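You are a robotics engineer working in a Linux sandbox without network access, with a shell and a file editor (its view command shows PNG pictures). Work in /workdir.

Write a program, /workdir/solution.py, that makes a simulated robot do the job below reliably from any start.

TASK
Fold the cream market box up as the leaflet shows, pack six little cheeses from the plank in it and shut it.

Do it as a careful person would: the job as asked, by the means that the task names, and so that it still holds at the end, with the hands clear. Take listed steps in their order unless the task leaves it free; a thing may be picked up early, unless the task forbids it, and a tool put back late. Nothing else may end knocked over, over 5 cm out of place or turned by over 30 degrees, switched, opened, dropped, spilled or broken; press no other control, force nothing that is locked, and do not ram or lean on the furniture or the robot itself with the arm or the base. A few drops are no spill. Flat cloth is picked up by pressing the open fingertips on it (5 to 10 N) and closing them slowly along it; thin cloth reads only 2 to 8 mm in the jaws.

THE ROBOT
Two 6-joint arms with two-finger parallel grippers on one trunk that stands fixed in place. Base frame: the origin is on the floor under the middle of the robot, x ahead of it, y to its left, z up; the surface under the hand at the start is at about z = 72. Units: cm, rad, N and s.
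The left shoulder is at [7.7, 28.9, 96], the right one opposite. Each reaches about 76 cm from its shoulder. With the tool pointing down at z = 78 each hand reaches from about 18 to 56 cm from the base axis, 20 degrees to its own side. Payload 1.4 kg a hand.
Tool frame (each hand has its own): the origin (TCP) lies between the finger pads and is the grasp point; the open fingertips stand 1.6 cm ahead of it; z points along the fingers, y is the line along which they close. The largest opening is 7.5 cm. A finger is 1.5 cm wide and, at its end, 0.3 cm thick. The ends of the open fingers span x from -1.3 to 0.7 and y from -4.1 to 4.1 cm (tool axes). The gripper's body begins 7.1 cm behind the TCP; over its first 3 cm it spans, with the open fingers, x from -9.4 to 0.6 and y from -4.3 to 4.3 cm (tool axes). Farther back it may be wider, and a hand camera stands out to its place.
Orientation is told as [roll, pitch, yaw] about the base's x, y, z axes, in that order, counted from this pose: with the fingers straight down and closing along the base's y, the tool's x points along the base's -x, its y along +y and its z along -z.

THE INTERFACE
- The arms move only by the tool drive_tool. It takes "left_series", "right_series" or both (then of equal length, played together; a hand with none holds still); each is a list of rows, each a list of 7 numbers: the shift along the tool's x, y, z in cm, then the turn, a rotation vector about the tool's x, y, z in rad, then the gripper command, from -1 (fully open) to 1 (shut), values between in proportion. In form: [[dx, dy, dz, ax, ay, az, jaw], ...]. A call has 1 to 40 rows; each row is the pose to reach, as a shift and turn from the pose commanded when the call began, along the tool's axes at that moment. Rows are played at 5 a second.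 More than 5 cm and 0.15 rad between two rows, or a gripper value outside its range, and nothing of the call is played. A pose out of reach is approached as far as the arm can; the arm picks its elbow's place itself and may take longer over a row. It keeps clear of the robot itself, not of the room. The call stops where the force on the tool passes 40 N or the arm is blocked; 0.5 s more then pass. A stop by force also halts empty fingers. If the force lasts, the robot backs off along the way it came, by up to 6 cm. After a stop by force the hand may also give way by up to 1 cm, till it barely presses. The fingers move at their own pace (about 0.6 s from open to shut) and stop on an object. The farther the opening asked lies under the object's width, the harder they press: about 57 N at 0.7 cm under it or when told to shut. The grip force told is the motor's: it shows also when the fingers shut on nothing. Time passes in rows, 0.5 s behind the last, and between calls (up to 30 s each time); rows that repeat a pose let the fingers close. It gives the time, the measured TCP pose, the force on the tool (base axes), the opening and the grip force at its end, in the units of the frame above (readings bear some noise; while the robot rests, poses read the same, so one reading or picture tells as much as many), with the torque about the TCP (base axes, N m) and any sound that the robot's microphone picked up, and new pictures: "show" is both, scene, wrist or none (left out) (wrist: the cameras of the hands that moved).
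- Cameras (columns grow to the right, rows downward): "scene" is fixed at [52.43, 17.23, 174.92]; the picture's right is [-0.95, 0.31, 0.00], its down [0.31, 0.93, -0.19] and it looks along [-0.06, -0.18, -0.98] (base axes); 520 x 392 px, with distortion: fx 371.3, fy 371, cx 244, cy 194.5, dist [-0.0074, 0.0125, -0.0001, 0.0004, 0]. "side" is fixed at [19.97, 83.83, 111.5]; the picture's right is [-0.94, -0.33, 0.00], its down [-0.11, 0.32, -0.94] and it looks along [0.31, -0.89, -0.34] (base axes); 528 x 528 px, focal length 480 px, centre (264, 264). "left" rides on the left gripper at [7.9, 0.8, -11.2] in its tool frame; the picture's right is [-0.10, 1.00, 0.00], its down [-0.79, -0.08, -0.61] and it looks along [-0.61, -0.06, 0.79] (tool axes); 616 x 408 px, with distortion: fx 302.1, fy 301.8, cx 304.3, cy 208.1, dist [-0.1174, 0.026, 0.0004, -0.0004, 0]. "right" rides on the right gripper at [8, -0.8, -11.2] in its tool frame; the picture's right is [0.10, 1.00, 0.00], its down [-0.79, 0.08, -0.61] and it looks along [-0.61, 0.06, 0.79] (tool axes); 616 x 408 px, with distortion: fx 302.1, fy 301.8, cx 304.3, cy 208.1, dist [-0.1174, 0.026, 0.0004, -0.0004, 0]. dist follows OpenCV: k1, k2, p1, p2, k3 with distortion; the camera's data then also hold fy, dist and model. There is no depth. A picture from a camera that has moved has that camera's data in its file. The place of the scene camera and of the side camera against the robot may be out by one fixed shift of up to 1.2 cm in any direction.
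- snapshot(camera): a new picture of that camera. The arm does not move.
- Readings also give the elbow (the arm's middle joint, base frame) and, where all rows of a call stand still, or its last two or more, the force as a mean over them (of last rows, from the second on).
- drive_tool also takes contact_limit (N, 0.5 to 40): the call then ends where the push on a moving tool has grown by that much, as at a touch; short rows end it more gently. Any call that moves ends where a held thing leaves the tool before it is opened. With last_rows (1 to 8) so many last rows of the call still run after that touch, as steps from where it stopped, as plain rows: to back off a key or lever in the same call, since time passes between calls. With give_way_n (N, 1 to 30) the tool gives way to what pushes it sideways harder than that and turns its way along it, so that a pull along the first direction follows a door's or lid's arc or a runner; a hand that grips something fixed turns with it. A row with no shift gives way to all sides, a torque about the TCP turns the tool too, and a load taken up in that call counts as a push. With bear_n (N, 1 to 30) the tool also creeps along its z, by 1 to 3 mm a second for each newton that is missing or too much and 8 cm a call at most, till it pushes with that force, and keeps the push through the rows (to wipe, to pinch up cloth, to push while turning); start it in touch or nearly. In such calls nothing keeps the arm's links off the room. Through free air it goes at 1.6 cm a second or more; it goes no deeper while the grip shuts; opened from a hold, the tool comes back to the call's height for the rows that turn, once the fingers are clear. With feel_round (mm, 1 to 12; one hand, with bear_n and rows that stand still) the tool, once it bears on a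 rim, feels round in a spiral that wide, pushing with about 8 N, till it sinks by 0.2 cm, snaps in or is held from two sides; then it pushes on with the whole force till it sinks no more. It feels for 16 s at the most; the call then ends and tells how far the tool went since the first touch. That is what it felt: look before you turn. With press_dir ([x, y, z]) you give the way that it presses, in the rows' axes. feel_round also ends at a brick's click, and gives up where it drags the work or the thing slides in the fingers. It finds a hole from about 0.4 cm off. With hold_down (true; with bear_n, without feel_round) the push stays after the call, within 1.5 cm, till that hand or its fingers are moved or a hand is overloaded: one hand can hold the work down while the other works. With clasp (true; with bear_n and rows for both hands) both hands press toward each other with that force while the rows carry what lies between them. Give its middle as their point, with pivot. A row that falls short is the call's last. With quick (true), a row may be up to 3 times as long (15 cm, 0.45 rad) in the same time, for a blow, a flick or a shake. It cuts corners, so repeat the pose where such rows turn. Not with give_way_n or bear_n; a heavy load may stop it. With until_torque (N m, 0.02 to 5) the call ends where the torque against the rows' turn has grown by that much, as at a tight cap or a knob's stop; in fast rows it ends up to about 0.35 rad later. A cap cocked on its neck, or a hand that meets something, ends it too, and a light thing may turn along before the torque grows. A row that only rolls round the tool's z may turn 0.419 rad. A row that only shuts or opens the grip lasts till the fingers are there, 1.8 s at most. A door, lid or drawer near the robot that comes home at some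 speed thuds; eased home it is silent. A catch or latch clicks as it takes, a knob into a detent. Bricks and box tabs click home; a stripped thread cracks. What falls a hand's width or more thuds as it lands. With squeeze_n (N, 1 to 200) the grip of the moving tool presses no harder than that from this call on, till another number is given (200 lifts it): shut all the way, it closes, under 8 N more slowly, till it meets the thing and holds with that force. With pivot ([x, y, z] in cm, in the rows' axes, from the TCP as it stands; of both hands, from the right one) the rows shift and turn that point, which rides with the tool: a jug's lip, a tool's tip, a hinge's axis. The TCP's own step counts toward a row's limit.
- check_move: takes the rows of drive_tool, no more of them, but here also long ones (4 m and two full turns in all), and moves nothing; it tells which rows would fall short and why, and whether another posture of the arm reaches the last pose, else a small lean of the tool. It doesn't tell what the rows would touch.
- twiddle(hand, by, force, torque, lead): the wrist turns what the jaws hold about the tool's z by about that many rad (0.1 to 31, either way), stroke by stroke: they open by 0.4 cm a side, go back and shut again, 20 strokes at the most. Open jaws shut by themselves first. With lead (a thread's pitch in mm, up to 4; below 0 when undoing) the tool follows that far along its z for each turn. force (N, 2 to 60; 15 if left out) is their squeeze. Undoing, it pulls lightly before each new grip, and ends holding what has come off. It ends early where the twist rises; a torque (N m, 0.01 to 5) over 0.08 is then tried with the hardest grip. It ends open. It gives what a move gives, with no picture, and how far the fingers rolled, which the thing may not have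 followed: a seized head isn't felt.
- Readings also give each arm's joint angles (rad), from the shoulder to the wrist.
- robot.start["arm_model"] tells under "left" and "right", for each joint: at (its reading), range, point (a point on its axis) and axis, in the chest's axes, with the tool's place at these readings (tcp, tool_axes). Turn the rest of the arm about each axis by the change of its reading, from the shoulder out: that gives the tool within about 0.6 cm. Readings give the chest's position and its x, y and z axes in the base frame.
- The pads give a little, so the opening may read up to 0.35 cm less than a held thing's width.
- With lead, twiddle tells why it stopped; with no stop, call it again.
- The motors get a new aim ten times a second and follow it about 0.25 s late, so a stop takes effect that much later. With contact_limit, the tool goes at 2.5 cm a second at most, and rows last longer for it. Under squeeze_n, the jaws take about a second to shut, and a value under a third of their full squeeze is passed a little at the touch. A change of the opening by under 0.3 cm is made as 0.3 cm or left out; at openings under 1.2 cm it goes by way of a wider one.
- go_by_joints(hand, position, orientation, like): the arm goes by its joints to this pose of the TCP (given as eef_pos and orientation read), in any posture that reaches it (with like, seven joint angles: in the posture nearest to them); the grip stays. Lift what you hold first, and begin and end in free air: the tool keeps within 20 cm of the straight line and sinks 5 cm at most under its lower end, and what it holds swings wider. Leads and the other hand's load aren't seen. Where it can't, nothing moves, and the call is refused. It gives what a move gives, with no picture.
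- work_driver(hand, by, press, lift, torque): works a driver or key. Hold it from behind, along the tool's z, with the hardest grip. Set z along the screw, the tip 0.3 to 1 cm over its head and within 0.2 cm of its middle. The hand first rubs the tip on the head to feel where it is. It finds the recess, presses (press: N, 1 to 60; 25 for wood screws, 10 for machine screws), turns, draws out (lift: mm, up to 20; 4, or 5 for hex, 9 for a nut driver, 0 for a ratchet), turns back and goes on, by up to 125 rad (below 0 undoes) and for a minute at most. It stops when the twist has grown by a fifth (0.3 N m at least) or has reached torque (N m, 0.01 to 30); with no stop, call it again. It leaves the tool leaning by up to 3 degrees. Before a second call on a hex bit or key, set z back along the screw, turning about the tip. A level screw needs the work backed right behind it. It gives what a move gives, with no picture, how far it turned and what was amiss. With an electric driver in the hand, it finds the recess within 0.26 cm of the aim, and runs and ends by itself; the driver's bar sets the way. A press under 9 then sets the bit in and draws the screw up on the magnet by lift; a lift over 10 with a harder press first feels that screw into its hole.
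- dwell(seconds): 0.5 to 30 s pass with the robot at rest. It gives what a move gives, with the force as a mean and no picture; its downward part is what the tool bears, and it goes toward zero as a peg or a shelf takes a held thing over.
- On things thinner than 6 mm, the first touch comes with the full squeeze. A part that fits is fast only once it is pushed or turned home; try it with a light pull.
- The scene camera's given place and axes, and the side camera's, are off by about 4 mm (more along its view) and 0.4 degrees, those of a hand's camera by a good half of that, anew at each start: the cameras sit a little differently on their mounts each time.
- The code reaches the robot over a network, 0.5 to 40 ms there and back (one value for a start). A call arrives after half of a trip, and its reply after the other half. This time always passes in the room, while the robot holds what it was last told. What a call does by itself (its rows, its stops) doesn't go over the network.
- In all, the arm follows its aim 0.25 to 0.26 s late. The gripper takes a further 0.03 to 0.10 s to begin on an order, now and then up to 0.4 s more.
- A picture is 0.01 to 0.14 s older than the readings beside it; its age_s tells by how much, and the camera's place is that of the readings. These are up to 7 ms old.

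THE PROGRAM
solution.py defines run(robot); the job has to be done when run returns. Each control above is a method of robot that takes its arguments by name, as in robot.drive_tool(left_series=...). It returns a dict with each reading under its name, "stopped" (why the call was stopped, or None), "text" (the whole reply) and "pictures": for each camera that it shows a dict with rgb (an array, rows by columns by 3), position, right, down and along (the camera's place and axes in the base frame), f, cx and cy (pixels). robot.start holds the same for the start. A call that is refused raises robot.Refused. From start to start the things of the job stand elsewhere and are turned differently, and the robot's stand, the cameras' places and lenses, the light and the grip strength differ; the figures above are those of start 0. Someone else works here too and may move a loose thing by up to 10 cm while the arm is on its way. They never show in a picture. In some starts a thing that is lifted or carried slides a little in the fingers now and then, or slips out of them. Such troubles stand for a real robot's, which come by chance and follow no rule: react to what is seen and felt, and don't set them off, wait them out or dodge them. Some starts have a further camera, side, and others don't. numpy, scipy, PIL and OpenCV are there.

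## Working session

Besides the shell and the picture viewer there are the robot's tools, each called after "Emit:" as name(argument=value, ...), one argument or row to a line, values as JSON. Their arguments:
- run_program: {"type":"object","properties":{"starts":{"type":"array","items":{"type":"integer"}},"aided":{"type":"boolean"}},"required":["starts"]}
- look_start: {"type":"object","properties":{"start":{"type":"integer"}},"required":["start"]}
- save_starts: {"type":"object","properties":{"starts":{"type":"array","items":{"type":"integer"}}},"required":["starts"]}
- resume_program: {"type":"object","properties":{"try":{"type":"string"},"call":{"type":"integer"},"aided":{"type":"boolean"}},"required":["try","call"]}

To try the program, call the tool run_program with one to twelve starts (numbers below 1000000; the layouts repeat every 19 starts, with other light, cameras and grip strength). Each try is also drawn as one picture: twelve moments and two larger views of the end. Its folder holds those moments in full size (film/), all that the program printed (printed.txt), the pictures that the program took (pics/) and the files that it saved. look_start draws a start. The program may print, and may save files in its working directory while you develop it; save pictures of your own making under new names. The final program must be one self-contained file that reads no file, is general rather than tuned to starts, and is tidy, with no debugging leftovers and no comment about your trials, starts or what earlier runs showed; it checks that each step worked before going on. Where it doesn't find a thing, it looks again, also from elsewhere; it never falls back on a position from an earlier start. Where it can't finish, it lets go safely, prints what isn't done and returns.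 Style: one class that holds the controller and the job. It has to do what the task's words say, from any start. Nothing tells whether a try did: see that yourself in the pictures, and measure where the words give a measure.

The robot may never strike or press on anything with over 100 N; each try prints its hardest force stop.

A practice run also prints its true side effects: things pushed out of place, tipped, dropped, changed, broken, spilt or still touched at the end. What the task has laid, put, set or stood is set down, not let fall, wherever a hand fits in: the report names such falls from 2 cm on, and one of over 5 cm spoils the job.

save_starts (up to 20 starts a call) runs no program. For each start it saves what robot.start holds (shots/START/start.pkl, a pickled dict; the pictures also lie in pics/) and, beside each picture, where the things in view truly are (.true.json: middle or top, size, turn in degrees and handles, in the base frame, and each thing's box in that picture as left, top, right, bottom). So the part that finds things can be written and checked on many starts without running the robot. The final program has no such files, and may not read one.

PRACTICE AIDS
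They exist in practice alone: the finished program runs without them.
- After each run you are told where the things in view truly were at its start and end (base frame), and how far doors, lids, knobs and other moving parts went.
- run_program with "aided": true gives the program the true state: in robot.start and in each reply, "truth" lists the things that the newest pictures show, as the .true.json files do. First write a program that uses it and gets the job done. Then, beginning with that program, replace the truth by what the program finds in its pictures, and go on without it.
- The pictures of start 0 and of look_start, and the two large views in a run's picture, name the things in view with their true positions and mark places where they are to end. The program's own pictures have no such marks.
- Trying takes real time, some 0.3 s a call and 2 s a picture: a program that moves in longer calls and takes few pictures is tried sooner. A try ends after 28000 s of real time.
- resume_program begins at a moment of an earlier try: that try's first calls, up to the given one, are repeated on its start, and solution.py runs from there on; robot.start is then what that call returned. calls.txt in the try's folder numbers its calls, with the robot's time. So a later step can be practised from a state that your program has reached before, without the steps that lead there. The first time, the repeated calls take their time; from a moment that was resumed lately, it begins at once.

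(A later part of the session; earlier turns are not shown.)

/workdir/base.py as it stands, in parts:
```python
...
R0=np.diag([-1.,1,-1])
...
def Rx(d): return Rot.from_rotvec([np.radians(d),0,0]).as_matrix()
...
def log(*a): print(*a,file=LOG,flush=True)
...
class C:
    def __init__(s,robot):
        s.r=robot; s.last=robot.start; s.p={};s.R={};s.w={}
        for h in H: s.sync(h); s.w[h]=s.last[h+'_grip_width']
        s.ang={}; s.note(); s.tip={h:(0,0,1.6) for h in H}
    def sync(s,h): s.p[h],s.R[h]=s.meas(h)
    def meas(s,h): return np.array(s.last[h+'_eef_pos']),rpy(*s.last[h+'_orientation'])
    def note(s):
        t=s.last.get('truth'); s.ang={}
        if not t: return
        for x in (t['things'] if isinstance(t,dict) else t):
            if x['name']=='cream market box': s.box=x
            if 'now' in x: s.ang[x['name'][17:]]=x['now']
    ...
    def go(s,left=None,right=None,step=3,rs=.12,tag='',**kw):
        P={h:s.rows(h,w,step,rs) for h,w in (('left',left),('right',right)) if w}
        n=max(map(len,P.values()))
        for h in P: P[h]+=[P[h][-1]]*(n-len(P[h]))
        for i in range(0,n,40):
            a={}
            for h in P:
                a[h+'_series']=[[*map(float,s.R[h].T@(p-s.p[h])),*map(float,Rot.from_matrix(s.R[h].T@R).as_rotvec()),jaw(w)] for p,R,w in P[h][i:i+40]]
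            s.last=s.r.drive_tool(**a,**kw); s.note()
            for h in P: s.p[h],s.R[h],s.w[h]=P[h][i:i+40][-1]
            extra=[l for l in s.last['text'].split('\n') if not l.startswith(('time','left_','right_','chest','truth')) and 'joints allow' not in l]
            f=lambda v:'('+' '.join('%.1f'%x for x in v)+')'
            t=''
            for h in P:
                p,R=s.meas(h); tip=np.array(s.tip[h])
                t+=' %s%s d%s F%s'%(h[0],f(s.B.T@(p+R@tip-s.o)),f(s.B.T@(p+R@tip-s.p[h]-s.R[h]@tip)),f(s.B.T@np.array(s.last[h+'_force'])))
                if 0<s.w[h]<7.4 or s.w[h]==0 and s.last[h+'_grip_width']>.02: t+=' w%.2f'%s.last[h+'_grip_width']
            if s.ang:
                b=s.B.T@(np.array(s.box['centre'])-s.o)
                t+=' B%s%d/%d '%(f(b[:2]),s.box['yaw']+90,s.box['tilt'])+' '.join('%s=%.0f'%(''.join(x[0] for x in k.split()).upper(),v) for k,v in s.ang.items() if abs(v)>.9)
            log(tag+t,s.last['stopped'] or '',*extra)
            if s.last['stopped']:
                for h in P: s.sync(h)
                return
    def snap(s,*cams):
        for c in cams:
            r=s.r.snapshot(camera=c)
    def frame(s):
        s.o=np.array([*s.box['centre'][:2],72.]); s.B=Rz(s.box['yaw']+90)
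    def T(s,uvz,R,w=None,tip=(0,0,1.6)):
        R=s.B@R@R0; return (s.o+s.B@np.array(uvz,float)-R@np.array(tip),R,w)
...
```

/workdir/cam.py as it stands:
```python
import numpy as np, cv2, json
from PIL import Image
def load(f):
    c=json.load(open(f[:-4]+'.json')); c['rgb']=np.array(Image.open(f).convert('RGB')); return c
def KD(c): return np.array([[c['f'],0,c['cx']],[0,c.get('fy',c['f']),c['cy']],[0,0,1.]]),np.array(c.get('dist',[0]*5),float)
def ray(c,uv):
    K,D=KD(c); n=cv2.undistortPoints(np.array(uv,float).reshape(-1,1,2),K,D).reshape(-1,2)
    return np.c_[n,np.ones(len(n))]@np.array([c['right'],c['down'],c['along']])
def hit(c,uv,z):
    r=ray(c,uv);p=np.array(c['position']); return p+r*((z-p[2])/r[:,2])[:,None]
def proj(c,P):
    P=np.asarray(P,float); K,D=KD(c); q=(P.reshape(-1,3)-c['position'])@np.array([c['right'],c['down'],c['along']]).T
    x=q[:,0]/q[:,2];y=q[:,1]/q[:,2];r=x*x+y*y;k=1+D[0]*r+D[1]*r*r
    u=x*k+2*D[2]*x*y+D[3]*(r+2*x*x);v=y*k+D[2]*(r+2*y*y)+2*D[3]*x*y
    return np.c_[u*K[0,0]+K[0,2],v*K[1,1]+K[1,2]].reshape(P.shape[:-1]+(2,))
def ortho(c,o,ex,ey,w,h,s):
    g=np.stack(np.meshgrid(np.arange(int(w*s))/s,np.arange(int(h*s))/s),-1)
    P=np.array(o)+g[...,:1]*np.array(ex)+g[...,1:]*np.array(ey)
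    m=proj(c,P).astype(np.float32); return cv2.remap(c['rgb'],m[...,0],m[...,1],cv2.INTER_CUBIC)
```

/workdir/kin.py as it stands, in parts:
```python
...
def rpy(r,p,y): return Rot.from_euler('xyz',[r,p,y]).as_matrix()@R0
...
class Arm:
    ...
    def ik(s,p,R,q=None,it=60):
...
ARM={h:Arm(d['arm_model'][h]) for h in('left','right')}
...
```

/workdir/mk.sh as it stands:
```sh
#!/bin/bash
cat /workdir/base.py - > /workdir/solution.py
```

```bash
cd /workdir; cat > vis.py <<'EOF'
import numpy as np, cv2
from scipy.spatial.transform import Rotation as Rot
def rot(axis,deg): return Rot.from_rotvec(np.radians(deg)*np.array(axis,float)).as_matrix()
def mirror(p): return [(u,-v) for u,v in p]
def whole(p): return p+mirror(p)[::-1]
THICK=.3
EAR=[(6.8,9.9),(12.65,9.9),(12.65,13.2),(10.7,14.3),(6.8,14.3)]
WING=[(12.8,9.2),(24.6,9.2),(23.2,13.25),(17.2,13.25),(15,11.9),(13.5,10.5)]
SIDE=[(-6.8,9.65),(6.8,9.65),(6.8,14.55),(-6.8,14.55)]
FEAR=[(-u,v) for u,v in EAR]
PANELS={
 'base':(None,None,None,whole([(-7.15,9.65),(7.15,9.65)])),
 'LS':('base',(0,9.65),(1,0,0),SIDE),'RS':('base',(0,-9.65),(-1,0,0),mirror(SIDE)),
 'LFE':('LS',(-6.8,0),(0,1,0),FEAR),'RFE':('RS',(-6.8,0),(0,1,0),mirror(FEAR)),
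 'LBE':('LS',(6.8,0),(0,-1,0),EAR),'RBE':('RS',(6.8,0),(0,-1,0),mirror(EAR)),
 'FW':('base',(-7.15,0),(0,1,0),whole([(-12.05,9.65),(-7.15,9.65)])),
 'WT':('FW',(-12.05,0),(0,1,0),whole([(-12.75,9.35),(-12.05,9.35)])),
 'IW':('WT',(-12.75,0),(0,1,0),whole([(-17.45,3.7),(-17.75,3.8),(-17.75,6.8),(-17.45,6.9),(-17.45,9.1),(-12.75,9.35)])),
 'BW':('base',(7.15,0),(0,-1,0),whole([(7.15,9.65),(12.1,9.65)])),
 'L':('BW',(12.1,0),(0,-1,0),whole([(12.1,9.2),(25.35,9.2)])),
 'LLW':('L',(0,9.2),(1,0,0),WING),'RLW':('L',(0,-9.2),(-1,0,0),mirror(WING)),
 'LF':('L',(25.35,0),(0,-1,0),whole([(25.35,8.65),(29.5,7.45)]))}
def frames(ang):
    F={}
    for k,(par,piv,ax,_) in PANELS.items():
        if par is None: F[k]=(np.eye(3),np.array([0,0,THICK/2])); continue
        R,t=F[par]; Q=rot(ax,ang.get(k,0)); c=np.array([*piv,0.])
        F[k]=(R@Q,t+R@(c-Q@c))
    return F
def inside(poly,p):
    a=np.array(poly); b=np.roll(a,-1,0); x,y=p[:,:1],p[:,1:2]
    cross=((a[:,1]>y)!=(b[:,1]>y))&(x<(b[:,0]-a[:,0])*(y-a[:,1])/(b[:,1]-a[:,1]+1e-12)+a[:,0])
    return cross.sum(1)%2==1
def outline(step=.5):
    S={}
    for k,(_,_,_,poly) in PANELS.items():
        a=np.array(poly,float); out=[]
        for p,q in zip(a,np.roll(a,-1,0)):
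            L=np.linalg.norm(q-p); n=int(round(L/step))
            if L<.65: continue
            d=(q-p)/L; m=np.array([d[1],-d[0]])
            if inside(poly,((p+q)/2+.02*m)[None])[0]: m=-m
            for s in (np.arange(n)+.5)/n:
                x=p+(q-p)*s; kind=0
                for k2,(_,_,_,p2) in PANELS.items():
                    if k2!=k and inside(p2,(x+.05*m)[None])[0]: kind=2 if PANELS[k][0]==k2 else 3 if PANELS[k2][0]==k else kind
                    elif k2!=k and kind==0 and inside(p2,(x+.4*m)[None])[0]: kind=1
                out.append([*x,*m,kind])
        S[k]=np.array(out)
    slots=[[u,s*v,m,0,1] for s in(1,-1) for v in np.arange(3.9,6.8,.4) for u,m in((-6.7,1),(-6.2,-1))]+[[-6.45,s*v,0,s*m,0] for s in(1,-1) for v,m in((3.5,1),(7.1,-1))]*2
    S['base']=np.vstack([S['base'],slots])
    return S
OUT=outline()
def project(c,q):
    d=c.get('dist') or [0]*5; x=q[...,0]/q[...,2];y=q[...,1]/q[...,2];r=x*x+y*y;k=1+d[0]*r+d[1]*r*r
    return np.stack([(x*k+2*d[2]*x*y+d[3]*(r+2*x*x))*c['f']+c['cx'],(y*k+d[2]*(r+2*y*y)+2*d[3]*x*y)*c.get('fy',c['f'])+c['cy']],-1)
def campose(c):
    U,_,V=np.linalg.svd(np.array([c['right'],c['down'],c['along']]).T); return np.array(c['position'],float),U@V
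def fitflat(c,p,R,sig=(1.5,.07),ranges=(30,20,12,8,5,3,3),draw=None):
    """camera pose (p,R) in the box frame refined on the flat blank"""
    S=np.vstack([s[s[:,4]<2] for s in OUT.values()])
    X=np.c_[S[:,:2],np.full(len(S),THICK)]; N=np.c_[S[:,2:4],np.zeros(len(S))]
    im=c['rgb'].astype(np.float32); B=np.log(cv2.GaussianBlur(im[...,2],(0,0),.7)+12); Rr=np.log(cv2.GaussianBlur(im[...,0],(0,0),.7)+12)
    grey=cv2.dilate(((Rr-B<.13)&(im[...,0]<140)).astype(np.uint8),np.ones((5,5)))
    x=np.zeros(6); h,w=B.shape
    def P(x,X): return project(c,(X-p-x[:3])@(Rot.from_rotvec(x[3:]).as_matrix()@R))
    for rg in ranges:
        q=(X-p-x[:3])@(Rot.from_rotvec(x[3:]).as_matrix()@R)
        u=P(x,X); t=P(x,X+.05*np.cross(N,[0,0,1]))-u; n=np.c_[t[:,1],-t[:,0]]; n/=np.linalg.norm(n,axis=1)[:,None]
        n*=np.sign(((P(x,X+.05*N)-u)*n).sum(1))[:,None]
        ok=(q[:,2]>3)&(np.hypot(q[:,0],q[:,1])<1.5*q[:,2])&(u[:,0]>3)&(u[:,0]<w-4)&(u[:,1]>3)&(u[:,1]<h-4)&((S[:,4]==0)|(rg<9))
        s=np.arange(-rg-2,rg+2.1,.5); m=(u[:,None]+n[:,None]*s[None,:,None]).astype(np.float32)
        get=lambda I,f=cv2.INTER_LINEAR:cv2.remap(I,m[...,0],m[...,1],f,borderMode=cv2.BORDER_REPLICATE)
        b=get(B); lin=np.exp(b); g=(lin[:,:-4]-lin[:,4:])/(lin[:,:-4]+lin[:,4:])*2; g2=(lin[:,:-4]-lin[:,4:])*(g>.1)*(get(grey,cv2.INTER_NEAREST)[:,2:-2]==0)
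        g2[:,[0,-1]]=0
        i=(g2*np.exp(-.5*(s[2:-2]/rg)**2)).argmax(1).clip(1,g.shape[1]-2); k=np.arange(len(i)); ok&=g2[k,i]>4
        a0,a1,a2=g2[k,i-1],g2[k,i],g2[k,i+1]; off=s[2:-2][i]+.5*np.clip(.5*(a0-a2)/np.minimum(a0-2*a1+a2,-1e-6),-1,1)
        tg=(u+n*off[:,None])[ok]; n=n[ok]; Xo=X[ok]
        for it in range(4):
            r=((P(x,Xo)-tg)*n).sum(1); J=np.stack([(((P(x+1e-4*e,Xo)-tg)*n).sum(1)-r)/1e-4 for e in np.eye(6)],1)
            sc=max(.6,rg/4); W=1/(1+(r/sc)**2)**2/sc**2/8; Pr=np.diag(1/np.repeat(sig,3)**2)
            x-=np.linalg.solve(J.T@(J*W[:,None])+Pr,J.T@(W*r)+Pr@x)
    if draw is not None:
        for a,rr in zip(tg,r): cv2.circle(draw,(int(a[0]+.5),int(a[1]+.5)),1,(0,255,0) if abs(rr)<1 else (255,0,0),-1)
    return p+x[:3],Rot.from_rotvec(x[3:]).as_matrix()@R,dict(n=int((abs(r)<1).sum()),tot=len(r),rms=float(np.median(abs(r))),X=Xo,r=r,N=N[ok],cov=np.linalg.inv(J.T@(J*W[:,None])+Pr))
EOF
python3 - <<'EOF'
import sys; sys.path.insert(0,'/workdir')
from vis import *; from cam import load; import glob,json
from PIL import Image
np.set_printoptions(precision=2,suppress=True)
o=np.array([43.4,14.0,72.]); Bm=rot([0,0,1],3.3); ims=[]
for f in sorted(glob.glob('runs/004_start8/pics/*left.png'))[:12]+['runs/004_start8/pics/014_right.png','runs/004_start8/pics/016_left.png','runs/004_start8/pics/013_scene.png']:
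    c=load(f); p,R=campose(c); p=Bm.T@(p-o); R=Bm.T@R; d=c['rgb'].copy()
    p1,R1,i=fitflat(c,p,R,draw=d); ims.append(d)
    tip=R.T@np.array([0,0,0]); tc=np.array([0,-1.6,15.])
    print(f[-13:],p,p1-p,np.degrees(Rot.from_matrix(R1@R.T).as_rotvec()),'tip',p1+R1@tc-p-R@tc,i['n'],i['tot'],round(i['rms'],2),np.sqrt(np.diag(i['cov']))[:3])
Image.fromarray(np.vstack([np.hstack(ims[1:6:2]),np.hstack(ims[7:12:2])])).save('tmp/t.png')
EOF
```

```text
/000_left.png [-14.04   1.05  32.35] [ 0.11  0.15 -0.33] [ 2.17  0.45 -1.77] tip [-0.03  0.39 -0.43] 295 314 0.33 [0.1  0.26 0.08]
/002_left.png [-11.8    1.22  33.45] [ 0.14 -0.29 -0.21] [ 2.35  0.45 -2.2 ] tip [-0.    0.17 -0.27] 290 336 0.33 [0.15 0.29 0.08]
/003_left.png [-11.1    1.21  33.42] [ 0.15 -0.19 -0.12] [ 1.95  0.53 -2.16] tip [-0.02  0.15 -0.19] 291 342 0.34 [0.16 0.29 0.08]
/004_left.png [-7.61  0.85 27.66] [ 0.13 -0.06 -0.14] [ 2.17  0.99 -2.07] tip [-0.13  0.13 -0.32] 225 252 0.33 [0.12 0.25 0.07]
/005_left.png [-1.79  0.57 25.72] [ 0.29 -0.21 -0.14] [ 2.43  1.59 -1.64] tip [-0.05 -0.05 -0.48] 191 209 0.28 [0.14 0.23 0.08]
/006_left.png [-14.51   1.77  23.97] [ 0.15  0.06 -0.34] [ 2.56  0.31 -1.77] tip [ 0.05  0.38 -0.43] 283 316 0.43 [0.08 0.14 0.06]
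/007_left.png [-21.29   2.05  20.92] [ 0.2   0.22 -0.28] [ 2.85  0.49 -1.83] tip [ 0.06  0.6  -0.4 ] 255 329 0.36 [0.06 0.12 0.08]
/008_left.png [-24.95   2.2   22.24] [ 0.11  0.19 -0.53] [ 2.35 -0.63 -2.27] tip [ 0.23  0.54 -0.5 ] 174 198 0.41 [0.15 0.22 0.17]
/009_left.png [-14.01  11.24  21.22] [ 0.03 -0.23 -0.1 ] [ 1.87  0.83 -1.67] tip [-0.19 -0.05 -0.26] 221 252 0.41 [0.1  0.13 0.12]
/010_left.png [-14.98  -8.48  21.44] [ 0.21  0.37 -0.39] [ 2.37 -0.04 -2.08] tip [ 0.17  0.6  -0.44] 212 271 0.3 [0.06 0.13 0.11]
/011_left.png [-3.92 10.72 19.79] [ 0.33 -0.05 -0.07] [ 1.99  1.82 -1.44] tip [-0.05  0.07 -0.44] 168 186 0.31 [0.15 0.15 0.13]
/012_left.png [-4.93 -8.87 19.58] [ 0.33  0.22 -0.29] [ 2.69  0.75 -1.54] tip [ 0.16  0.45 -0.49] 164 181 0.27 [0.15 0.17 0.12]
014_right.png [-16.48  -5.74  24.78] [-0.23  0.29 -0.34] [ 1.18 -1.68 -0.33] tip [ 0.15  0.5  -0.09] 255 289 0.41 [0.07 0.16 0.08]
/016_left.png [-22.96  27.98  21.01] [ 0.24 -0.58  0.37] [ 0.28 -0.06 -1.97] tip [-0.2  -0.8   0.31] 287 309 0.22 [0.13 0.1  0.22]
013_scene.png [-14.9   33.07 128.05] [ 0.17 -0.92 -0.94] [0.07 0.38 0.2 ] tip [ 0.1  -0.89 -0.96] 426 450 0.25 [1.11 1.09 0.55]
```

View /workdir/tmp/t.png

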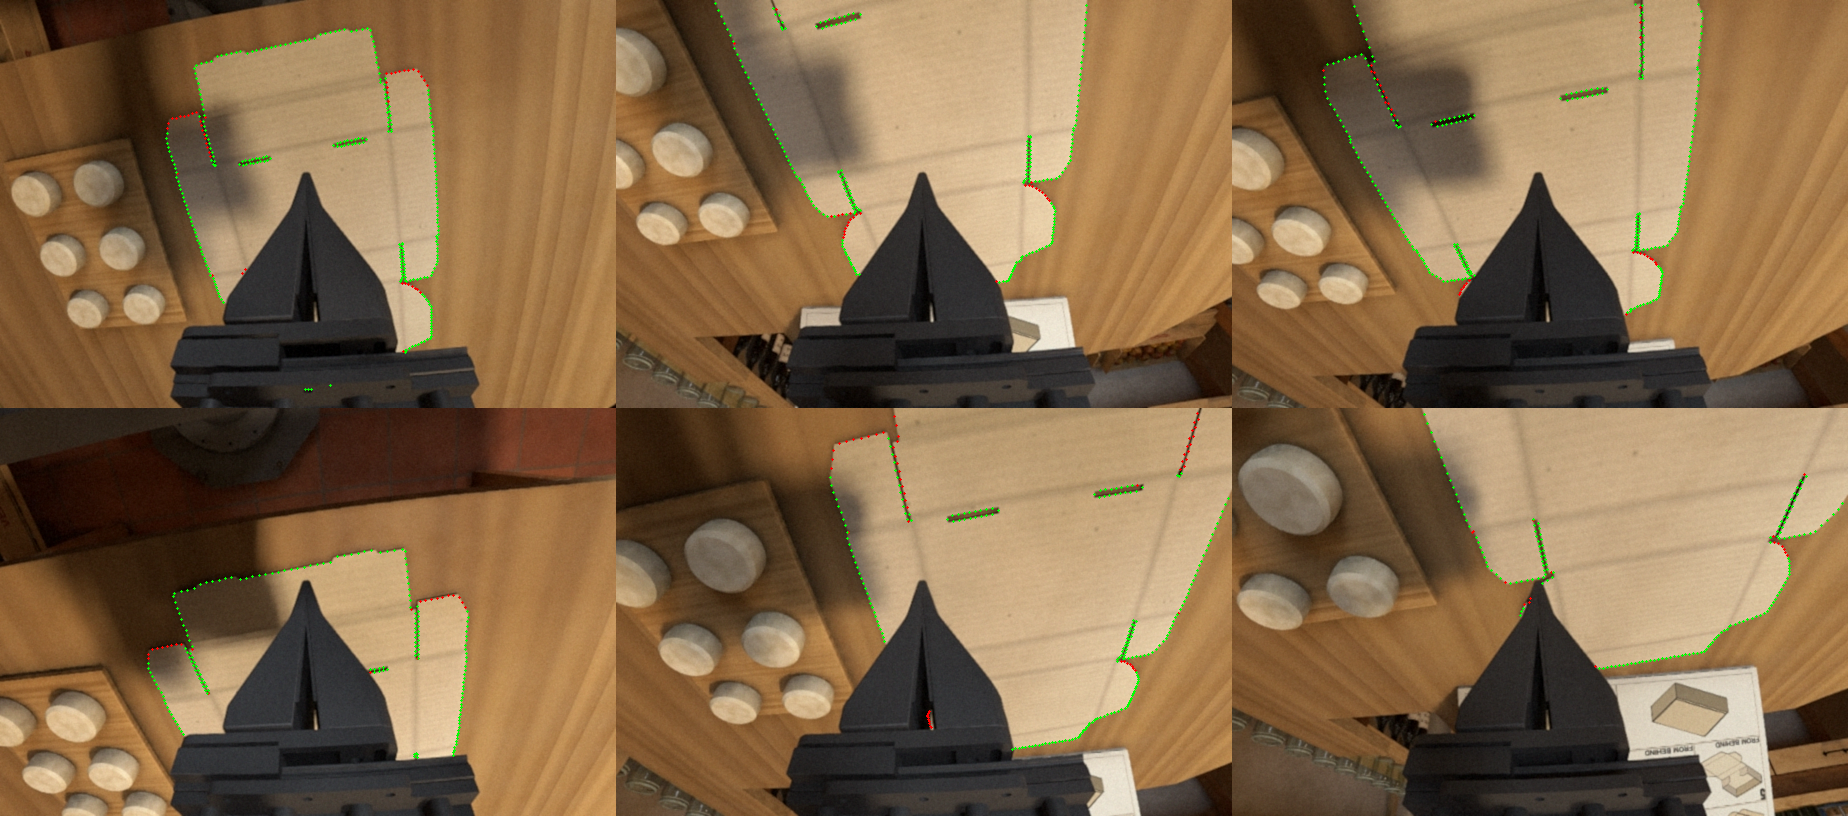

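```bash
cd /workdir; cat > tmp/refine.py <<'EOF'
import sys; sys.path.insert(0,'/workdir')
from vis import *; from cam import load; import glob,json
np.set_printoptions(precision=2,suppress=True)
o=np.array([43.4,14.0,72.]); Bm=rot([0,0,1],3.3); acc={}
for f in sorted(glob.glob('runs/004_start8/pics/*left.png'))[:12]+['runs/004_start8/pics/014_right.png','runs/004_start8/pics/016_left.png']:
    c=load(f); p,R=campose(c); p=Bm.T@(p-o); R=Bm.T@R
    p1,R1,i=fitflat(c,p,R,ranges=(30,20,12,8,5,5,5))
    X,N=i['X'],i['N']; u=project(c,(X-p1)@R1); t=project(c,(X+.05*np.cross(N,[0,0,1])-p1)@R1)-u; n=np.c_[t[:,1],-t[:,0]]; n/=np.linalg.norm(n,axis=1)[:,None]
    sc=abs(((project(c,(X+.05*N-p1)@R1)-u)*n).sum(1))/.05
    for x,m,r,s in zip(X,N,i['r'],sc):
        acc.setdefault((round(m[0],2)+0,round(m[1]*np.sign(x[1]),2)+0,round(float(x@m),2),int(x[0]>0)),[]).append(-r/s)
for k,v in sorted(acc.items()): print(*k,len(v),'%.2f'%np.median(v),end=' | ')
EOF
python3 tmp/refine.py
```

```text
-1.0 0.0 6.2 0 156 0.01 | -1.0 0.0 6.8 0 33 0.08 | -1.0 0.0 12.05 0 18 0.04 | -1.0 0.0 12.65 0 113 0.12 | -1.0 0.0 17.45 0 115 -0.02 | -1.0 0.0 17.75 0 60 -0.02 | -0.88 0.47 -6.91 1 52 0.15 | -0.68 0.73 -1.54 1 70 0.17 | -0.52 0.85 2.3 1 90 0.05 | -0.49 0.87 17.71 0 66 0.09 | -0.05 1.0 10.01 0 117 -0.03 | 0.0 -1.0 -9.9 0 227 -0.06 | 0.0 -1.0 -9.9 1 231 -0.05 | 0.0 -1.0 -7.1 0 42 -0.02 | 0.0 1.0 3.5 0 38 -0.02 | 0.0 1.0 9.2 1 46 0.03 | 0.0 1.0 9.35 0 17 -0.03 | 0.0 1.0 9.65 0 218 0.07 | 0.0 1.0 9.65 1 203 -0.04 | 0.0 1.0 13.25 1 197 -0.01 | 0.0 1.0 14.3 0 155 0.01 | 0.0 1.0 14.3 1 170 0.03 | 0.0 1.0 14.55 0 295 -0.04 | 0.0 1.0 14.55 1 283 -0.03 | 0.28 0.96 15.35 1 97 0.04 | 0.49 0.87 17.71 1 76 0.01 | 0.95 0.33 26.26 1 124 0.07 | 1.0 0.0 -6.7 0 158 0.03 | 1.0 0.0 6.8 1 39 0.06 | 1.0 0.0 12.1 1 18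 0.08 | 1.0 0.0 12.65 1 127 -0.06 | 1.0 0.0 25.35 1 13 0.05 | 1.0 0.0 29.5 1 145 -0.02 | 
```

```bash
cd /workdir; python3 - <<'EOF'
s=open('vis.py').read()
s=s.replace("EAR=[(6.8,9.9),(12.65,9.9),(12.65,13.2),(10.7,14.3),(6.8,14.3)]","EAR=[(6.8,9.95),(12.6,9.95),(12.6,13.25),(10.7,14.3),(6.8,14.3)]")
s=s.replace("FEAR=[(-u,v) for u,v in EAR]","FEAR=[(-6.8,9.95),(-12.75,9.95),(-12.75,13.25),(-10.8,14.3),(-6.8,14.3)]")
s=s.replace("WING=[(12.8,9.2),(24.6,9.2),(23.2,13.25),(17.2,13.25),(15,11.9),(13.5,10.5)]","WING=[(12.7,9.2),(24.65,9.2),(23.25,13.25),(17.2,13.25),(14.9,11.98),(13.37,10.58)]").replace("14.55","14.52")
open('vis.py','w').write(s)
s=open('base.py').read()
s=s.replace("s.ang={}; s.note(); s.tip","s.D={h:(np.eye(3),np.zeros(3)) for h in H}; s.rec=[]; s.ang={}; s.note(); s.tip")
s=s.replace("            extra=[","            s.rec.append(({h:(s.p[h],s.R[h],s.w[h]) for h in H},list(P),{k:v for k,v in s.last.items() if k not in('pictures','text')})); pickle.dump(s.rec,open('rec.pkl','wb'))\n            extra=[")
s=s.replace("'chest','truth'))","'chest','truth','stop'))")
s=s.replace("p,R=s.meas(h); tip=np.array(s.tip[h])","p,R=s.meas(h); tip=s.D[h][1]+s.D[h][0]@np.array(s.tip[h])")
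s=s[:s.index("    def T(s")]+'''    def look(s,h):
        c=s.last['pictures'].get(h) if s.last.get('pictures') else None
        if c is None: s.last=s.r.snapshot(camera=h); s.note(); c=s.last['pictures'][h]
        pc,Rc=campose(c); p,R=s.meas(h); xp,xR=R.T@(pc-p),R.T@Rc
        p1,R1,i=fitflat(c,s.B.T@(pc-s.o),s.B.T@Rc)
        Rt=s.B@R1@xR.T; pt=s.o+s.B@p1-Rt@xp
        s.D[h]=(R.T@Rt,R.T@(pt-p)); log('  look',h,s.B.T@(pt-p),np.degrees(s.B.T@Rot.from_matrix(Rt@R.T).as_rotvec()),i['n'],i['tot'])
    def T(s,h,uvz,R,w=None,tip=None):
        R=s.B@R@R0; p=s.o+s.B@np.array(uvz,float)-R@np.array(s.tip[h] if tip is None else tip); dR,dp=s.D[h]
        R=R@dR.T; return (p-R@dp,R,w)
    def L(s,*a,**k): return s.T('left',*a,**k)
    def Q(s,*a,**k): return s.T('right',*a,**k)
I=np.eye(3)
'''
open('base.py','w').write(s)
open('mk.sh','w').write('#!/bin/bash\ncat /workdir/vis.py /workdir/base.py - > /workdir/solution.py\n')
EOF
./mk.sh <<'EOF'
def run(robot):
    c=C(robot); c.frame(); L,Q=c.L,c.Q
    c.tip['left']=(0,3.75,1.6)
    c.go(left=[L((-10,17,8),Rx(-30),7.5)])
    c.go(right=[Q((0,-4,8),Rx(25),0)]); c.look('right')
    c.go(right=[Q((0,-4,1),Rx(25),0)]); c.look('right')
    c.go(right=[Q((-.5,-5.5,-3.),Rx(25),0)],step=.5); c.look('right')
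    RL=Rx(-20)
    c.go(left=[L((-10,15.5,2),RL,7.5)]); c.look('left')
    c.go(left=[L((-10,14.8,1),RL,7.5)]); c.look('left')
    c.go(left=[L((-10,14.8,-.5),RL,7.5),L((-10,10.5,-.5),RL,7.5)],step=.5,show='both'); c.look('left')
    for a in (10,20,30,40,50,60,70,80,90,100,110):
        t=np.radians(a)
        c.go(left=[L((-6.8-3.2*np.cos(t),10.5,3.2*np.sin(t)+.9),RL,7.5)],step=.3,show='wrist')
        if a>30 and c.ang.get('left front ear',0)<a-35: break
    c.go(left=[L((-9,18,4),RL,7.5)],show='both')
    c.snap('side')
EOF
```

```text
(no output)
```

Emit:
run_program(
  starts=[0],
  aided=true,
)

```text
start 0: the program crashed; ended at 5 s after 3 calls; force stops 0; side effects: none; picture: runs/010_start0/film.png
truly, at the start (base frame, cm): cream market box middle [41.6, 13.0, 72.1], turned -88.0 degrees; little cheese middle [45.0, -17.7, 74.2], turned 120.0 degrees; cream market box inside top [41.8, 13.0, 72.3], turned -88.0 degrees; little cheese middle [36.8, -17.7, 74.2], turned -5.0 degrees; little cheese middle [36.8, -9.3, 74.2], turned -59.0 degrees; little cheese middle [53.2, -17.7, 74.2], turned 66.0 degrees; little cheese middle [45.0, -9.3, 74.2], turned -162.0 degrees; little cheese middle [53.2, -9.3, 74.2], turned -56.0 degrees; plank middle [45.0, -13.5, 72.5], turned -90.0 degrees; cream market box front wall middle [32.0, 12.6, 72.1], turned to -0.0 degrees (shut 90.0, open 0.0); cream market box wall top middle [29.2, 12.5, 72.1], turned to 0.0 degrees (shut 90.0, open 0.0); cream market box inner wall middle [26.5, 12.4, 72.1], turned to 0.0 degrees (shut 90.0, open 0.0); cream market box right front ear middle [32.4, 0.5, 72.1], turned to -0.0 degrees (shut 90.0, open 0.0); cream market box right side middle [42.1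, 0.9, 72.1], turned to 0.0 degrees (shut 90.0, open 0.0); cream market box left front ear middle [31.4, 24.7, 72.1], turned to -0.0 degrees (shut 90.0, open 0.0); cream market box left side middle [41.2, 25.1, 72.1], turned to -0.0 degrees (shut 90.0, open 0.0)
truly, at the end (base frame, cm): cream market box middle [41.6, 13.0, 72.1], turned -88.0 degrees; little cheese middle [45.0, -17.7, 74.2], turned 120.0 degrees; cream market box inside top [41.8, 13.0, 72.3], turned -88.0 degrees; little cheese middle [36.8, -17.7, 74.2], turned -5.0 degrees; little cheese middle [36.8, -9.3, 74.2], turned -59.0 degrees; little cheese middle [53.2, -17.7, 74.2], turned 66.0 degrees; little cheese middle [45.0, -9.3, 74.2], turned -162.0 degrees; little cheese middle [53.2, -9.3, 74.2], turned -56.0 degrees; cream market box right side middle [42.1, 0.9, 72.1], turned to 0.0 degrees (shut 90.0, open 0.0); cream market box left front ear middle [31.4, 24.7, 72.1], turned to -0.0 degrees (shut 90.0, open 0.0); cream market box back wall middle [51.2, 13.4, 72.1], turned to -0.0 degrees (shut 90.0, open 0.0); cream market box right back ear middle [51.7, 1.3, 72.1], turned to 0.0 degrees (shut 90.0, open 0.0); cream market box front wall middle [32.0, 12.6, 72.1], turned to -0.0 degrees (shut 90.0, open 0.0); cream market box right front ear middle [32.4, 0.5, 72.1], turned to -0.0 degrees (shut 90.0, open 0.0); cream market box left side middle [41.2, 25.1, 72.1], turned to -0.0 degrees (shut 90.0, open 0.0); cream market box wall top middle [29.2, 12.5, 72.1], turned to 0.0 degrees (shut 90.0, open 0.0)
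truly, parts that move: cream market box front wall turns from 90 (shut) to 0 (open) degrees: -0 at the start, -0 to -0 on the way, -0 at the end; cream market box wall top turns from 90 (shut) to 0 (open) degrees: 0 at the start, 0 to 0 on the way, 0 at the end; cream market box inner wall turns from 90 (shut) to 0 (open) degrees: 0 at the start, 0 to 0 on the way, 0 at the end; cream market box right front ear turns from 90 (shut) to 0 (open) degrees: -0 at the start, -0 to -0 on the way, -0 at the end; cream market box right side turns from 90 (shut) to 0 (open) degrees: 0 at the start, 0 to 0 on the way, 0 at the end; cream market box left front ear turns from 90 (shut) to 0 (open) degrees: -0 at the start, -0 to -0 on the way, -0 at the end; cream market box left side turns from 90 (shut) to 0 (open) degrees: -0 at the start, -0 to -0 on the way, -0 at the end; cream market box left back ear turns from 90 (shut) to 0 (open) degrees: 0 at the start, 0 to 0 on the way, 0 at the end
Traceback (most recent call last):
  File "solution.py", line 167, in run
    c.go(right=[Q((0,-4,8),Rx(25),0)]); c.look('right')
                                        ~~~~~~^^^^^^^^^
  File "solution.py", line 153, in look
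    pc,Rc=campose(c); p,R=s.meas(h); xp,xR=R.T@(pc-p),R.T@Rc
                          ~~~~~~^^^
  File "solution.py", line 104, in meas
    def meas(s,h): return np.array(s.last[h+'_eef_pos']),rpy(*s.last[h+'_orientation'])
                                   ~~~~~~^^^^^^^^^^^^^^
KeyError: 'right_eef_pos'
```

```bash
cd /workdir; R=$(ls -d runs/* | tail -1); cat $R/log.txt | tail -n +3
```

```text
(no output)
```

```bash
cd /workdir; sed -i "s/if c is None: s.last=s.r.snapshot(camera=h); s.note(); c=s.last\['pictures'\]\[h\]/if c is None: c=s.r.snapshot(camera=h)['pictures'][h]/" base.py solution.py
```

```text
(no output)
```

Emit:
run_program(
  starts=[0],
  aided=true,
)

```text
start 0: the program crashed; ended at 5 s after 3 calls; force stops 0; side effects: none; picture: runs/011_start0/film.png
truly, at the start (base frame, cm): cream market box middle [41.6, 13.0, 72.1], turned -88.0 degrees; little cheese middle [45.0, -17.7, 74.2], turned 120.0 degrees; cream market box inside top [41.8, 13.0, 72.3], turned -88.0 degrees; little cheese middle [36.8, -17.7, 74.2], turned -5.0 degrees; little cheese middle [36.8, -9.3, 74.2], turned -59.0 degrees; little cheese middle [53.2, -17.7, 74.2], turned 66.0 degrees; little cheese middle [45.0, -9.3, 74.2], turned -162.0 degrees; little cheese middle [53.2, -9.3, 74.2], turned -56.0 degrees; plank middle [45.0, -13.5, 72.5], turned -90.0 degrees; cream market box front wall middle [32.0, 12.6, 72.1], turned to -0.0 degrees (shut 90.0, open 0.0); cream market box wall top middle [29.2, 12.5, 72.1], turned to 0.0 degrees (shut 90.0, open 0.0); cream market box inner wall middle [26.5, 12.4, 72.1], turned to 0.0 degrees (shut 90.0, open 0.0); cream market box right front ear middle [32.4, 0.5, 72.1], turned to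 -0.0 degrees (shut 90.0, open 0.0); cream market box right side middle [42.1, 0.9, 72.1], turned to 0.0 degrees (shut 90.0, open 0.0); cream market box left front ear middle [31.4, 24.7, 72.1], turned to -0.0 degrees (shut 90.0, open 0.0); cream market box left side middle [41.2, 25.1, 72.1], turned to -0.0 degrees (shut 90.0, open 0.0)
truly, at the end (base frame, cm): cream market box middle [41.6, 13.0, 72.1], turned -88.0 degrees; little cheese middle [45.0, -17.7, 74.2], turned 120.0 degrees; cream market box inside top [41.8, 13.0, 72.3], turned -88.0 degrees; little cheese middle [36.8, -17.7, 74.2], turned -5.0 degrees; little cheese middle [36.8, -9.3, 74.2], turned -59.0 degrees; little cheese middle [53.2, -17.7, 74.2], turned 66.0 degrees; little cheese middle [45.0, -9.3, 74.2], turned -162.0 degrees; little cheese middle [53.2, -9.3, 74.2], turned -56.0 degrees; cream market box right side middle [42.1, 0.9, 72.1], turned to 0.0 degrees (shut 90.0, open 0.0); cream market box left front ear middle [31.4, 24.7, 72.1], turned to -0.0 degrees (shut 90.0, open 0.0); cream market box back wall middle [51.2, 13.4, 72.1], turned to -0.0 degrees (shut 90.0, open 0.0); cream market box right back ear middle [51.7, 1.3, 72.1], turned to 0.0 degrees (shut 90.0, open 0.0); cream market box front wall middle [32.0, 12.6, 72.1], turned to -0.0 degrees (shut 90.0, open 0.0); cream market box right front ear middle [32.4, 0.5, 72.1], turned to -0.0 degrees (shut 90.0, open 0.0); cream market box left side middle [41.2, 25.1, 72.1], turned to -0.0 degrees (shut 90.0, open 0.0); cream market box wall top middle [29.2, 12.5, 72.1], turned to 0.0 degrees (shut 90.0, open 0.0)
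truly, parts that move: cream market box front wall turns from 90 (shut) to 0 (open) degrees: -0 at the start, -0 to -0 on the way, -0 at the end; cream market box wall top turns from 90 (shut) to 0 (open) degrees: 0 at the start, 0 to 0 on the way, 0 at the end; cream market box inner wall turns from 90 (shut) to 0 (open) degrees: 0 at the start, 0 to 0 on the way, 0 at the end; cream market box right front ear turns from 90 (shut) to 0 (open) degrees: -0 at the start, -0 to -0 on the way, -0 at the end; cream market box right side turns from 90 (shut) to 0 (open) degrees: 0 at the start, 0 to 0 on the way, 0 at the end; cream market box left front ear turns from 90 (shut) to 0 (open) degrees: -0 at the start, -0 to -0 on the way, -0 at the end; cream market box left side turns from 90 (shut) to 0 (open) degrees: -0 at the start, -0 to -0 on the way, -0 at the end; cream market box left back ear turns from 90 (shut) to 0 (open) degrees: 0 at the start, 0 to 0 on the way, 0 at the end
Traceback (most recent call last):
  File "solution.py", line 167, in run
    c.go(right=[Q((0,-4,8),Rx(25),0)]); c.look('right')
                                        ~~~~~~^^^^^^^^^
  File "solution.py", line 154, in look
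    p1,R1,i=fitflat(c,s.B.T@(pc-s.o),s.B.T@Rc)
            ~~~~~~~^^^^^^^^^^^^^^^^^^^^^^^^^^^
  File "solution.py", line 69, in fitflat
    u=P(x,X); t=P(x,X+.05*np.cross(N,[0,0,1]))-u; n=np.c_[t[:,1],-t[:,0]]; n/=np.linalg.norm(n,axis=1)[:,None]
  File "solution.py", line 66, in P
    def P(x,X): return project(c,(X-p-x[:3])@(Rot.from_rotvec(x[3:]).as_matrix()@R))
                       ~~~~~~~^^^^^^^^^^^^^^^^^^^^^^^^^^^^^^^^^^^^^^^^^^^^^^^^^^^^^^
  File "solution.py", line 55, in project
    d=c.get('dist') or [0]*5; x=q[...,0]/q[...,2];y=q[...,1]/q[...,2];r=x*x+y*y;k=1+d[0]*r+d[1]*r*r
      ^^^^^^^^^^^^^^^^^^^^^^
ValueError: The truth value of an array with more than one element is ambiguous. Use a.any() or a.all()
```

```bash
cd /workdir; R=$(ls -d runs/* | tail -1); cat $R/log.txt | tail -n +3
```

```text
(no output)
```

```bash
cd /workdir; sed -i "s/d=c.get('dist') or \[0\]\*5/d=c.get('dist',[0]*5)/" vis.py solution.py; cat > dry.py <<'EOF'
"""dry run of solution.py on ideal arms: catches crashes and rows out of reach"""
import sys,pickle,json,runpy,os,numpy as np
sys.path.insert(0,'/workdir')
from kin import *
n=int(sys.argv[1]) if len(sys.argv)>1 else 0
class Robot:
    class Refused(Exception): pass
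    def __init__(s):
        s.start=pickle.load(open(f'/workdir/shots/{n}/start.pkl','rb')); s.start['truth']=json.load(open(f'/workdir/shots/{n}/pics/000_scene.true.json'))['things']
        s.d=dict(s.start); s.P={h:(np.array(s.d[h+'_eef_pos']),rpy(*s.d[h+'_orientation'])) for h in ARM}; s.q={h:ARM[h].at for h in ARM}; s.k=0
    def pics(s):
        out={}
        for h,c in s.start['pictures'].items():
            c=dict(c); c['rgb']=c['rgb']*0
            if h in ARM:
                p0,R0_=np.array(s.start[h+'_eef_pos']),rpy(*s.start[h+'_orientation']); p,R=s.P[h]; Q=R@R0_.T
                c['position']=p+Q@(c['position']-p0)
                for k in('right','down','along'): c[k]=Q@c[k]
            out[h]=c
        return out
    def drive_tool(s,**k):
        s.k+=1; s.d=dict(s.d)
        for h in ARM:
            rows=k.get(h+'_series')
            if not rows: continue
            assert len(rows)<=40; p0,Q=s.P[h]; bad=0
            for r in rows:
                p,R=p0+Q@r[:3],Q@Rot.from_rotvec(r[3:6]).as_matrix(); s.q[h],e=ARM[h].ik(p,R,s.q[h]); bad=max(bad,e)
            if bad>.1: print('call',s.k,h,'short by %.1f'%bad,p.round(1),s.q[h].round(2))
            s.P[h]=(p,R); s.d[h+'_eef_pos']=list(p); s.d[h+'_orientation']=list(Rot.from_matrix(R@R0).as_euler('xyz')); s.d[h+'_grip_width']=(1-rows[-1][6])*3.75
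            s.d[h+'_joint angles']=list(np.insert(s.q[h],2,0))
        s.d['pictures']=s.pics(); s.d['text']=''; return s.d
    def dwell(s,**k): return s.d
    def snapshot(s,camera): return {'pictures':s.pics(),'text':''}
os.makedirs('/workdir/tmp/dry',exist_ok=True); os.chdir('/workdir/tmp/dry')
import warnings; warnings.simplefilter('ignore')
runpy.run_path('/workdir/solution.py')['run'](Robot()); print('dry ok')
EOF
sed -i "s/rms=float(np.median(abs(r)))/rms=float(np.median(abs(r))) if len(r) else 9/" vis.py solution.py
sed -i "s/^def project(c,q):/def project(c,q):/; s/        tg=(u+n\*off\[:,None\])\[ok\]; n=n\[ok\]; Xo=X\[ok\]/        tg=(u+n*off[:,None])[ok]; n=n[ok]; Xo=X[ok]/" vis.py; python3 dry.py 0
```

```text
dry ok
```

Emit:
run_program(
  starts=[0],
  aided=true,
)

```text
start 0: the program ran to its end; ended at 19 s after 18 calls; force stops 0; side effects: cheese box is still touched; picture: runs/012_start0/film.png
truly, at the start (base frame, cm): cream market box middle [41.6, 13.0, 72.1], turned -88.0 degrees; little cheese middle [45.0, -17.7, 74.2], turned 120.0 degrees; cream market box inside top [41.8, 13.0, 72.3], turned -88.0 degrees; little cheese middle [36.8, -17.7, 74.2], turned -5.0 degrees; little cheese middle [36.8, -9.3, 74.2], turned -59.0 degrees; little cheese middle [53.2, -17.7, 74.2], turned 66.0 degrees; little cheese middle [45.0, -9.3, 74.2], turned -162.0 degrees; little cheese middle [53.2, -9.3, 74.2], turned -56.0 degrees; plank middle [45.0, -13.5, 72.5], turned -90.0 degrees; cream market box front wall middle [32.0, 12.6, 72.1], turned to -0.0 degrees (shut 90.0, open 0.0); cream market box wall top middle [29.2, 12.5, 72.1], turned to 0.0 degrees (shut 90.0, open 0.0); cream market box inner wall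 middle [26.5, 12.4, 72.1], turned to 0.0 degrees (shut 90.0, open 0.0); cream market box right front ear middle [32.4, 0.5, 72.1], turned to -0.0 degrees (shut 90.0, open 0.0); cream market box right side middle [42.1, 0.9, 72.1], turned to 0.0 degrees (shut 90.0, open 0.0); cream market box left front ear middle [31.4, 24.7, 72.1], turned to -0.0 degrees (shut 90.0, open 0.0); cream market box left side middle [41.2, 25.1, 72.1], turned to -0.0 degrees (shut 90.0, open 0.0)
truly, at the end (base frame, cm): cream market box middle [41.7, 12.7, 72.1], turned -85.0 degrees; little cheese middle [45.0, -17.7, 74.2], turned 120.0 degrees; cream market box inside top [41.9, 12.7, 72.3], turned -85.0 degrees; little cheese middle [36.8, -17.7, 74.2], turned -5.0 degrees; little cheese middle [36.8, -9.3, 74.2], turned -59.0 degrees; little cheese middle [53.2, -17.7, 74.2], turned 66.0 degrees; little cheese middle [45.0, -9.3, 74.2], turned -162.0 degrees; little cheese middle [53.2, -9.3, 74.2], turned -56.0 degrees; cream market box right side middle [42.8, 0.6, 72.2], turned to 0.0 degrees (shut 90.0, open 0.0); cream market box left front ear middle [31.0, 23.9, 72.2], turned to 0.2 degrees (shut 90.0, open 0.0); cream market box back wall middle [51.3, 13.5, 72.2], turned to 0.0 degrees (shut 90.0, open 0.0); cream market box front wall middle [32.2, 11.8, 72.2], turned to 0.0 degrees (shut 90.0, open 0.0); cream market box left side middle [40.7, 24.8, 72.2], turned to 0.8 degrees (shut 90.0, open 0.0); cream market box right back ear middle [52.3, 1.5, 72.2], turned to 0.0 degrees (shut 90.0, open 0.0); cream market box right front ear middle [33.1, -0.2, 72.2], turned to 0.0 degrees (shut 90.0, open 0.0); cream market box wall top middle [29.4, 11.6, 72.2], turned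 to -0.0 degrees (shut 90.0, open 0.0)
truly, parts that move: cream market box front wall turns from 90 (shut) to 0 (open) degrees: -0 at the start, -0 to -0 on the way, 0 at the end; cream market box wall top turns from 90 (shut) to 0 (open) degrees: 0 at the start, 0 to 0 on the way, -0 at the end; cream market box inner wall turns from 90 (shut) to 0 (open) degrees: 0 at the start, 0 to 0 on the way, -0 at the end; cream market box right front ear turns from 90 (shut) to 0 (open) degrees: -0 at the start, -0 to -0 on the way, 0 at the end; cream market box right side turns from 90 (shut) to 0 (open) degrees: 0 at the start, 0 to 0 on the way, 0 at the end; cream market box left front ear turns from 90 (shut) to 0 (open) degrees: -0 at the start, -0 to 0.2 on the way, 0.2 at the end; cream market box left side turns from 90 (shut) to 0 (open) degrees: -0 at the start, -0 to 0.8 on the way, 0.8 at the end; cream market box left back ear turns from 90 (shut) to 0 (open) degrees: 0 at the start, 0 to 0 on the way, 0 at the end
```

```bash
cd /workdir; R=$(ls -d runs/* | tail -1); cat $R/log.txt | tail -n +3
```

```text
  look right [ 0.53 -0.94 -0.51] [-4.14 -0.16  1.91] 244 264
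 r(0.2 -4.0 1.4) d(0.2 -0.0 0.4) F(-3.4 -1.4 0.4) B(0.0 0.0)2/0  
  look right [ 0.42 -1.21  0.36] [0.8  0.79 1.41] 78 139
 r(-0.0 -4.3 1.3) d(0.5 1.2 4.3) F(-3.3 -4.6 13.1) B(0.0 0.0)2/0  
  look right [ 0.46 -1.28  0.6 ] [1.49 0.11 1.49] 77 142
 l(-9.8 15.3 2.0) d(0.2 -0.2 -0.0) F(1.4 0.2 0.9) B(0.0 0.0)2/0  
  look left [ 0.44 -0.25 -0.09] [-0.57 -1.09 -1.63] 220 285
 l(-10.0 14.6 1.1) d(0.0 -0.2 0.1) F(0.7 0.8 0.6) B(0.0 0.0)2/0  
  look left [ 0.43 -0.25 -0.12] [-0.59 -1.19 -1.55] 207 265
 l(-10.0 13.8 -0.2) d(-0.0 3.3 0.3) F(0.9 6.8 5.5) B(0.0 0.0)2/0  
  look left [ 0.43 -0.02 -0.21] [-0.21 -1.01 -1.59] 166 212
 l(-10.2 11.3 1.2) d(-0.3 0.8 -0.3) F(0.3 0.6 -0.6) B(0.1 -0.3)5/0  
 l(-9.9 10.9 1.8) d(-0.1 0.4 -0.2) F(0.4 0.5 -0.3) B(0.1 -0.3)5/0  
 l(-9.8 10.9 2.2) d(-0.2 0.4 -0.3) F(0.5 -0.6 0.0) B(0.1 -0.3)5/0  
 l(-9.4 10.8 2.6) d(-0.1 0.3 -0.3) F(0.4 -0.4 0.3) B(0.1 -0.3)5/0  
 l(-9.2 18.1 3.8) d(-0.2 0.1 -0.2) F(-0.3 -1.3 -0.1) B(0.1 -0.3)5/0  
```

```bash
cd /workdir; python3 - <<'EOF'
from cam import *
np.set_printoptions(precision=1,suppress=True)
ims=[]
for n in (0,3,11):
    c=load(f'shots/{n}/pics/000_scene.png')
    for z in (72,):
        im=ortho(c,[50,70,z],[0,-1,0],[-1,0,0],130,60,5)
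        im=(255*(im/255.)**.6).astype(np.uint8)
        for x in (10,20,30): cv2.line(im,(0,(50-x)*5),(650,(50-x)*5),(0,255,0),1)
        ims.append(im); print(n,c['position'])
Image.fromarray(np.hstack(ims)).save('tmp/t.png')
EOF
```

```text
0 [52.43, 17.23, 174.92]
3 [24.78, -7.17, 204.63]
11 [16.48, 27.54, 205.29]
```

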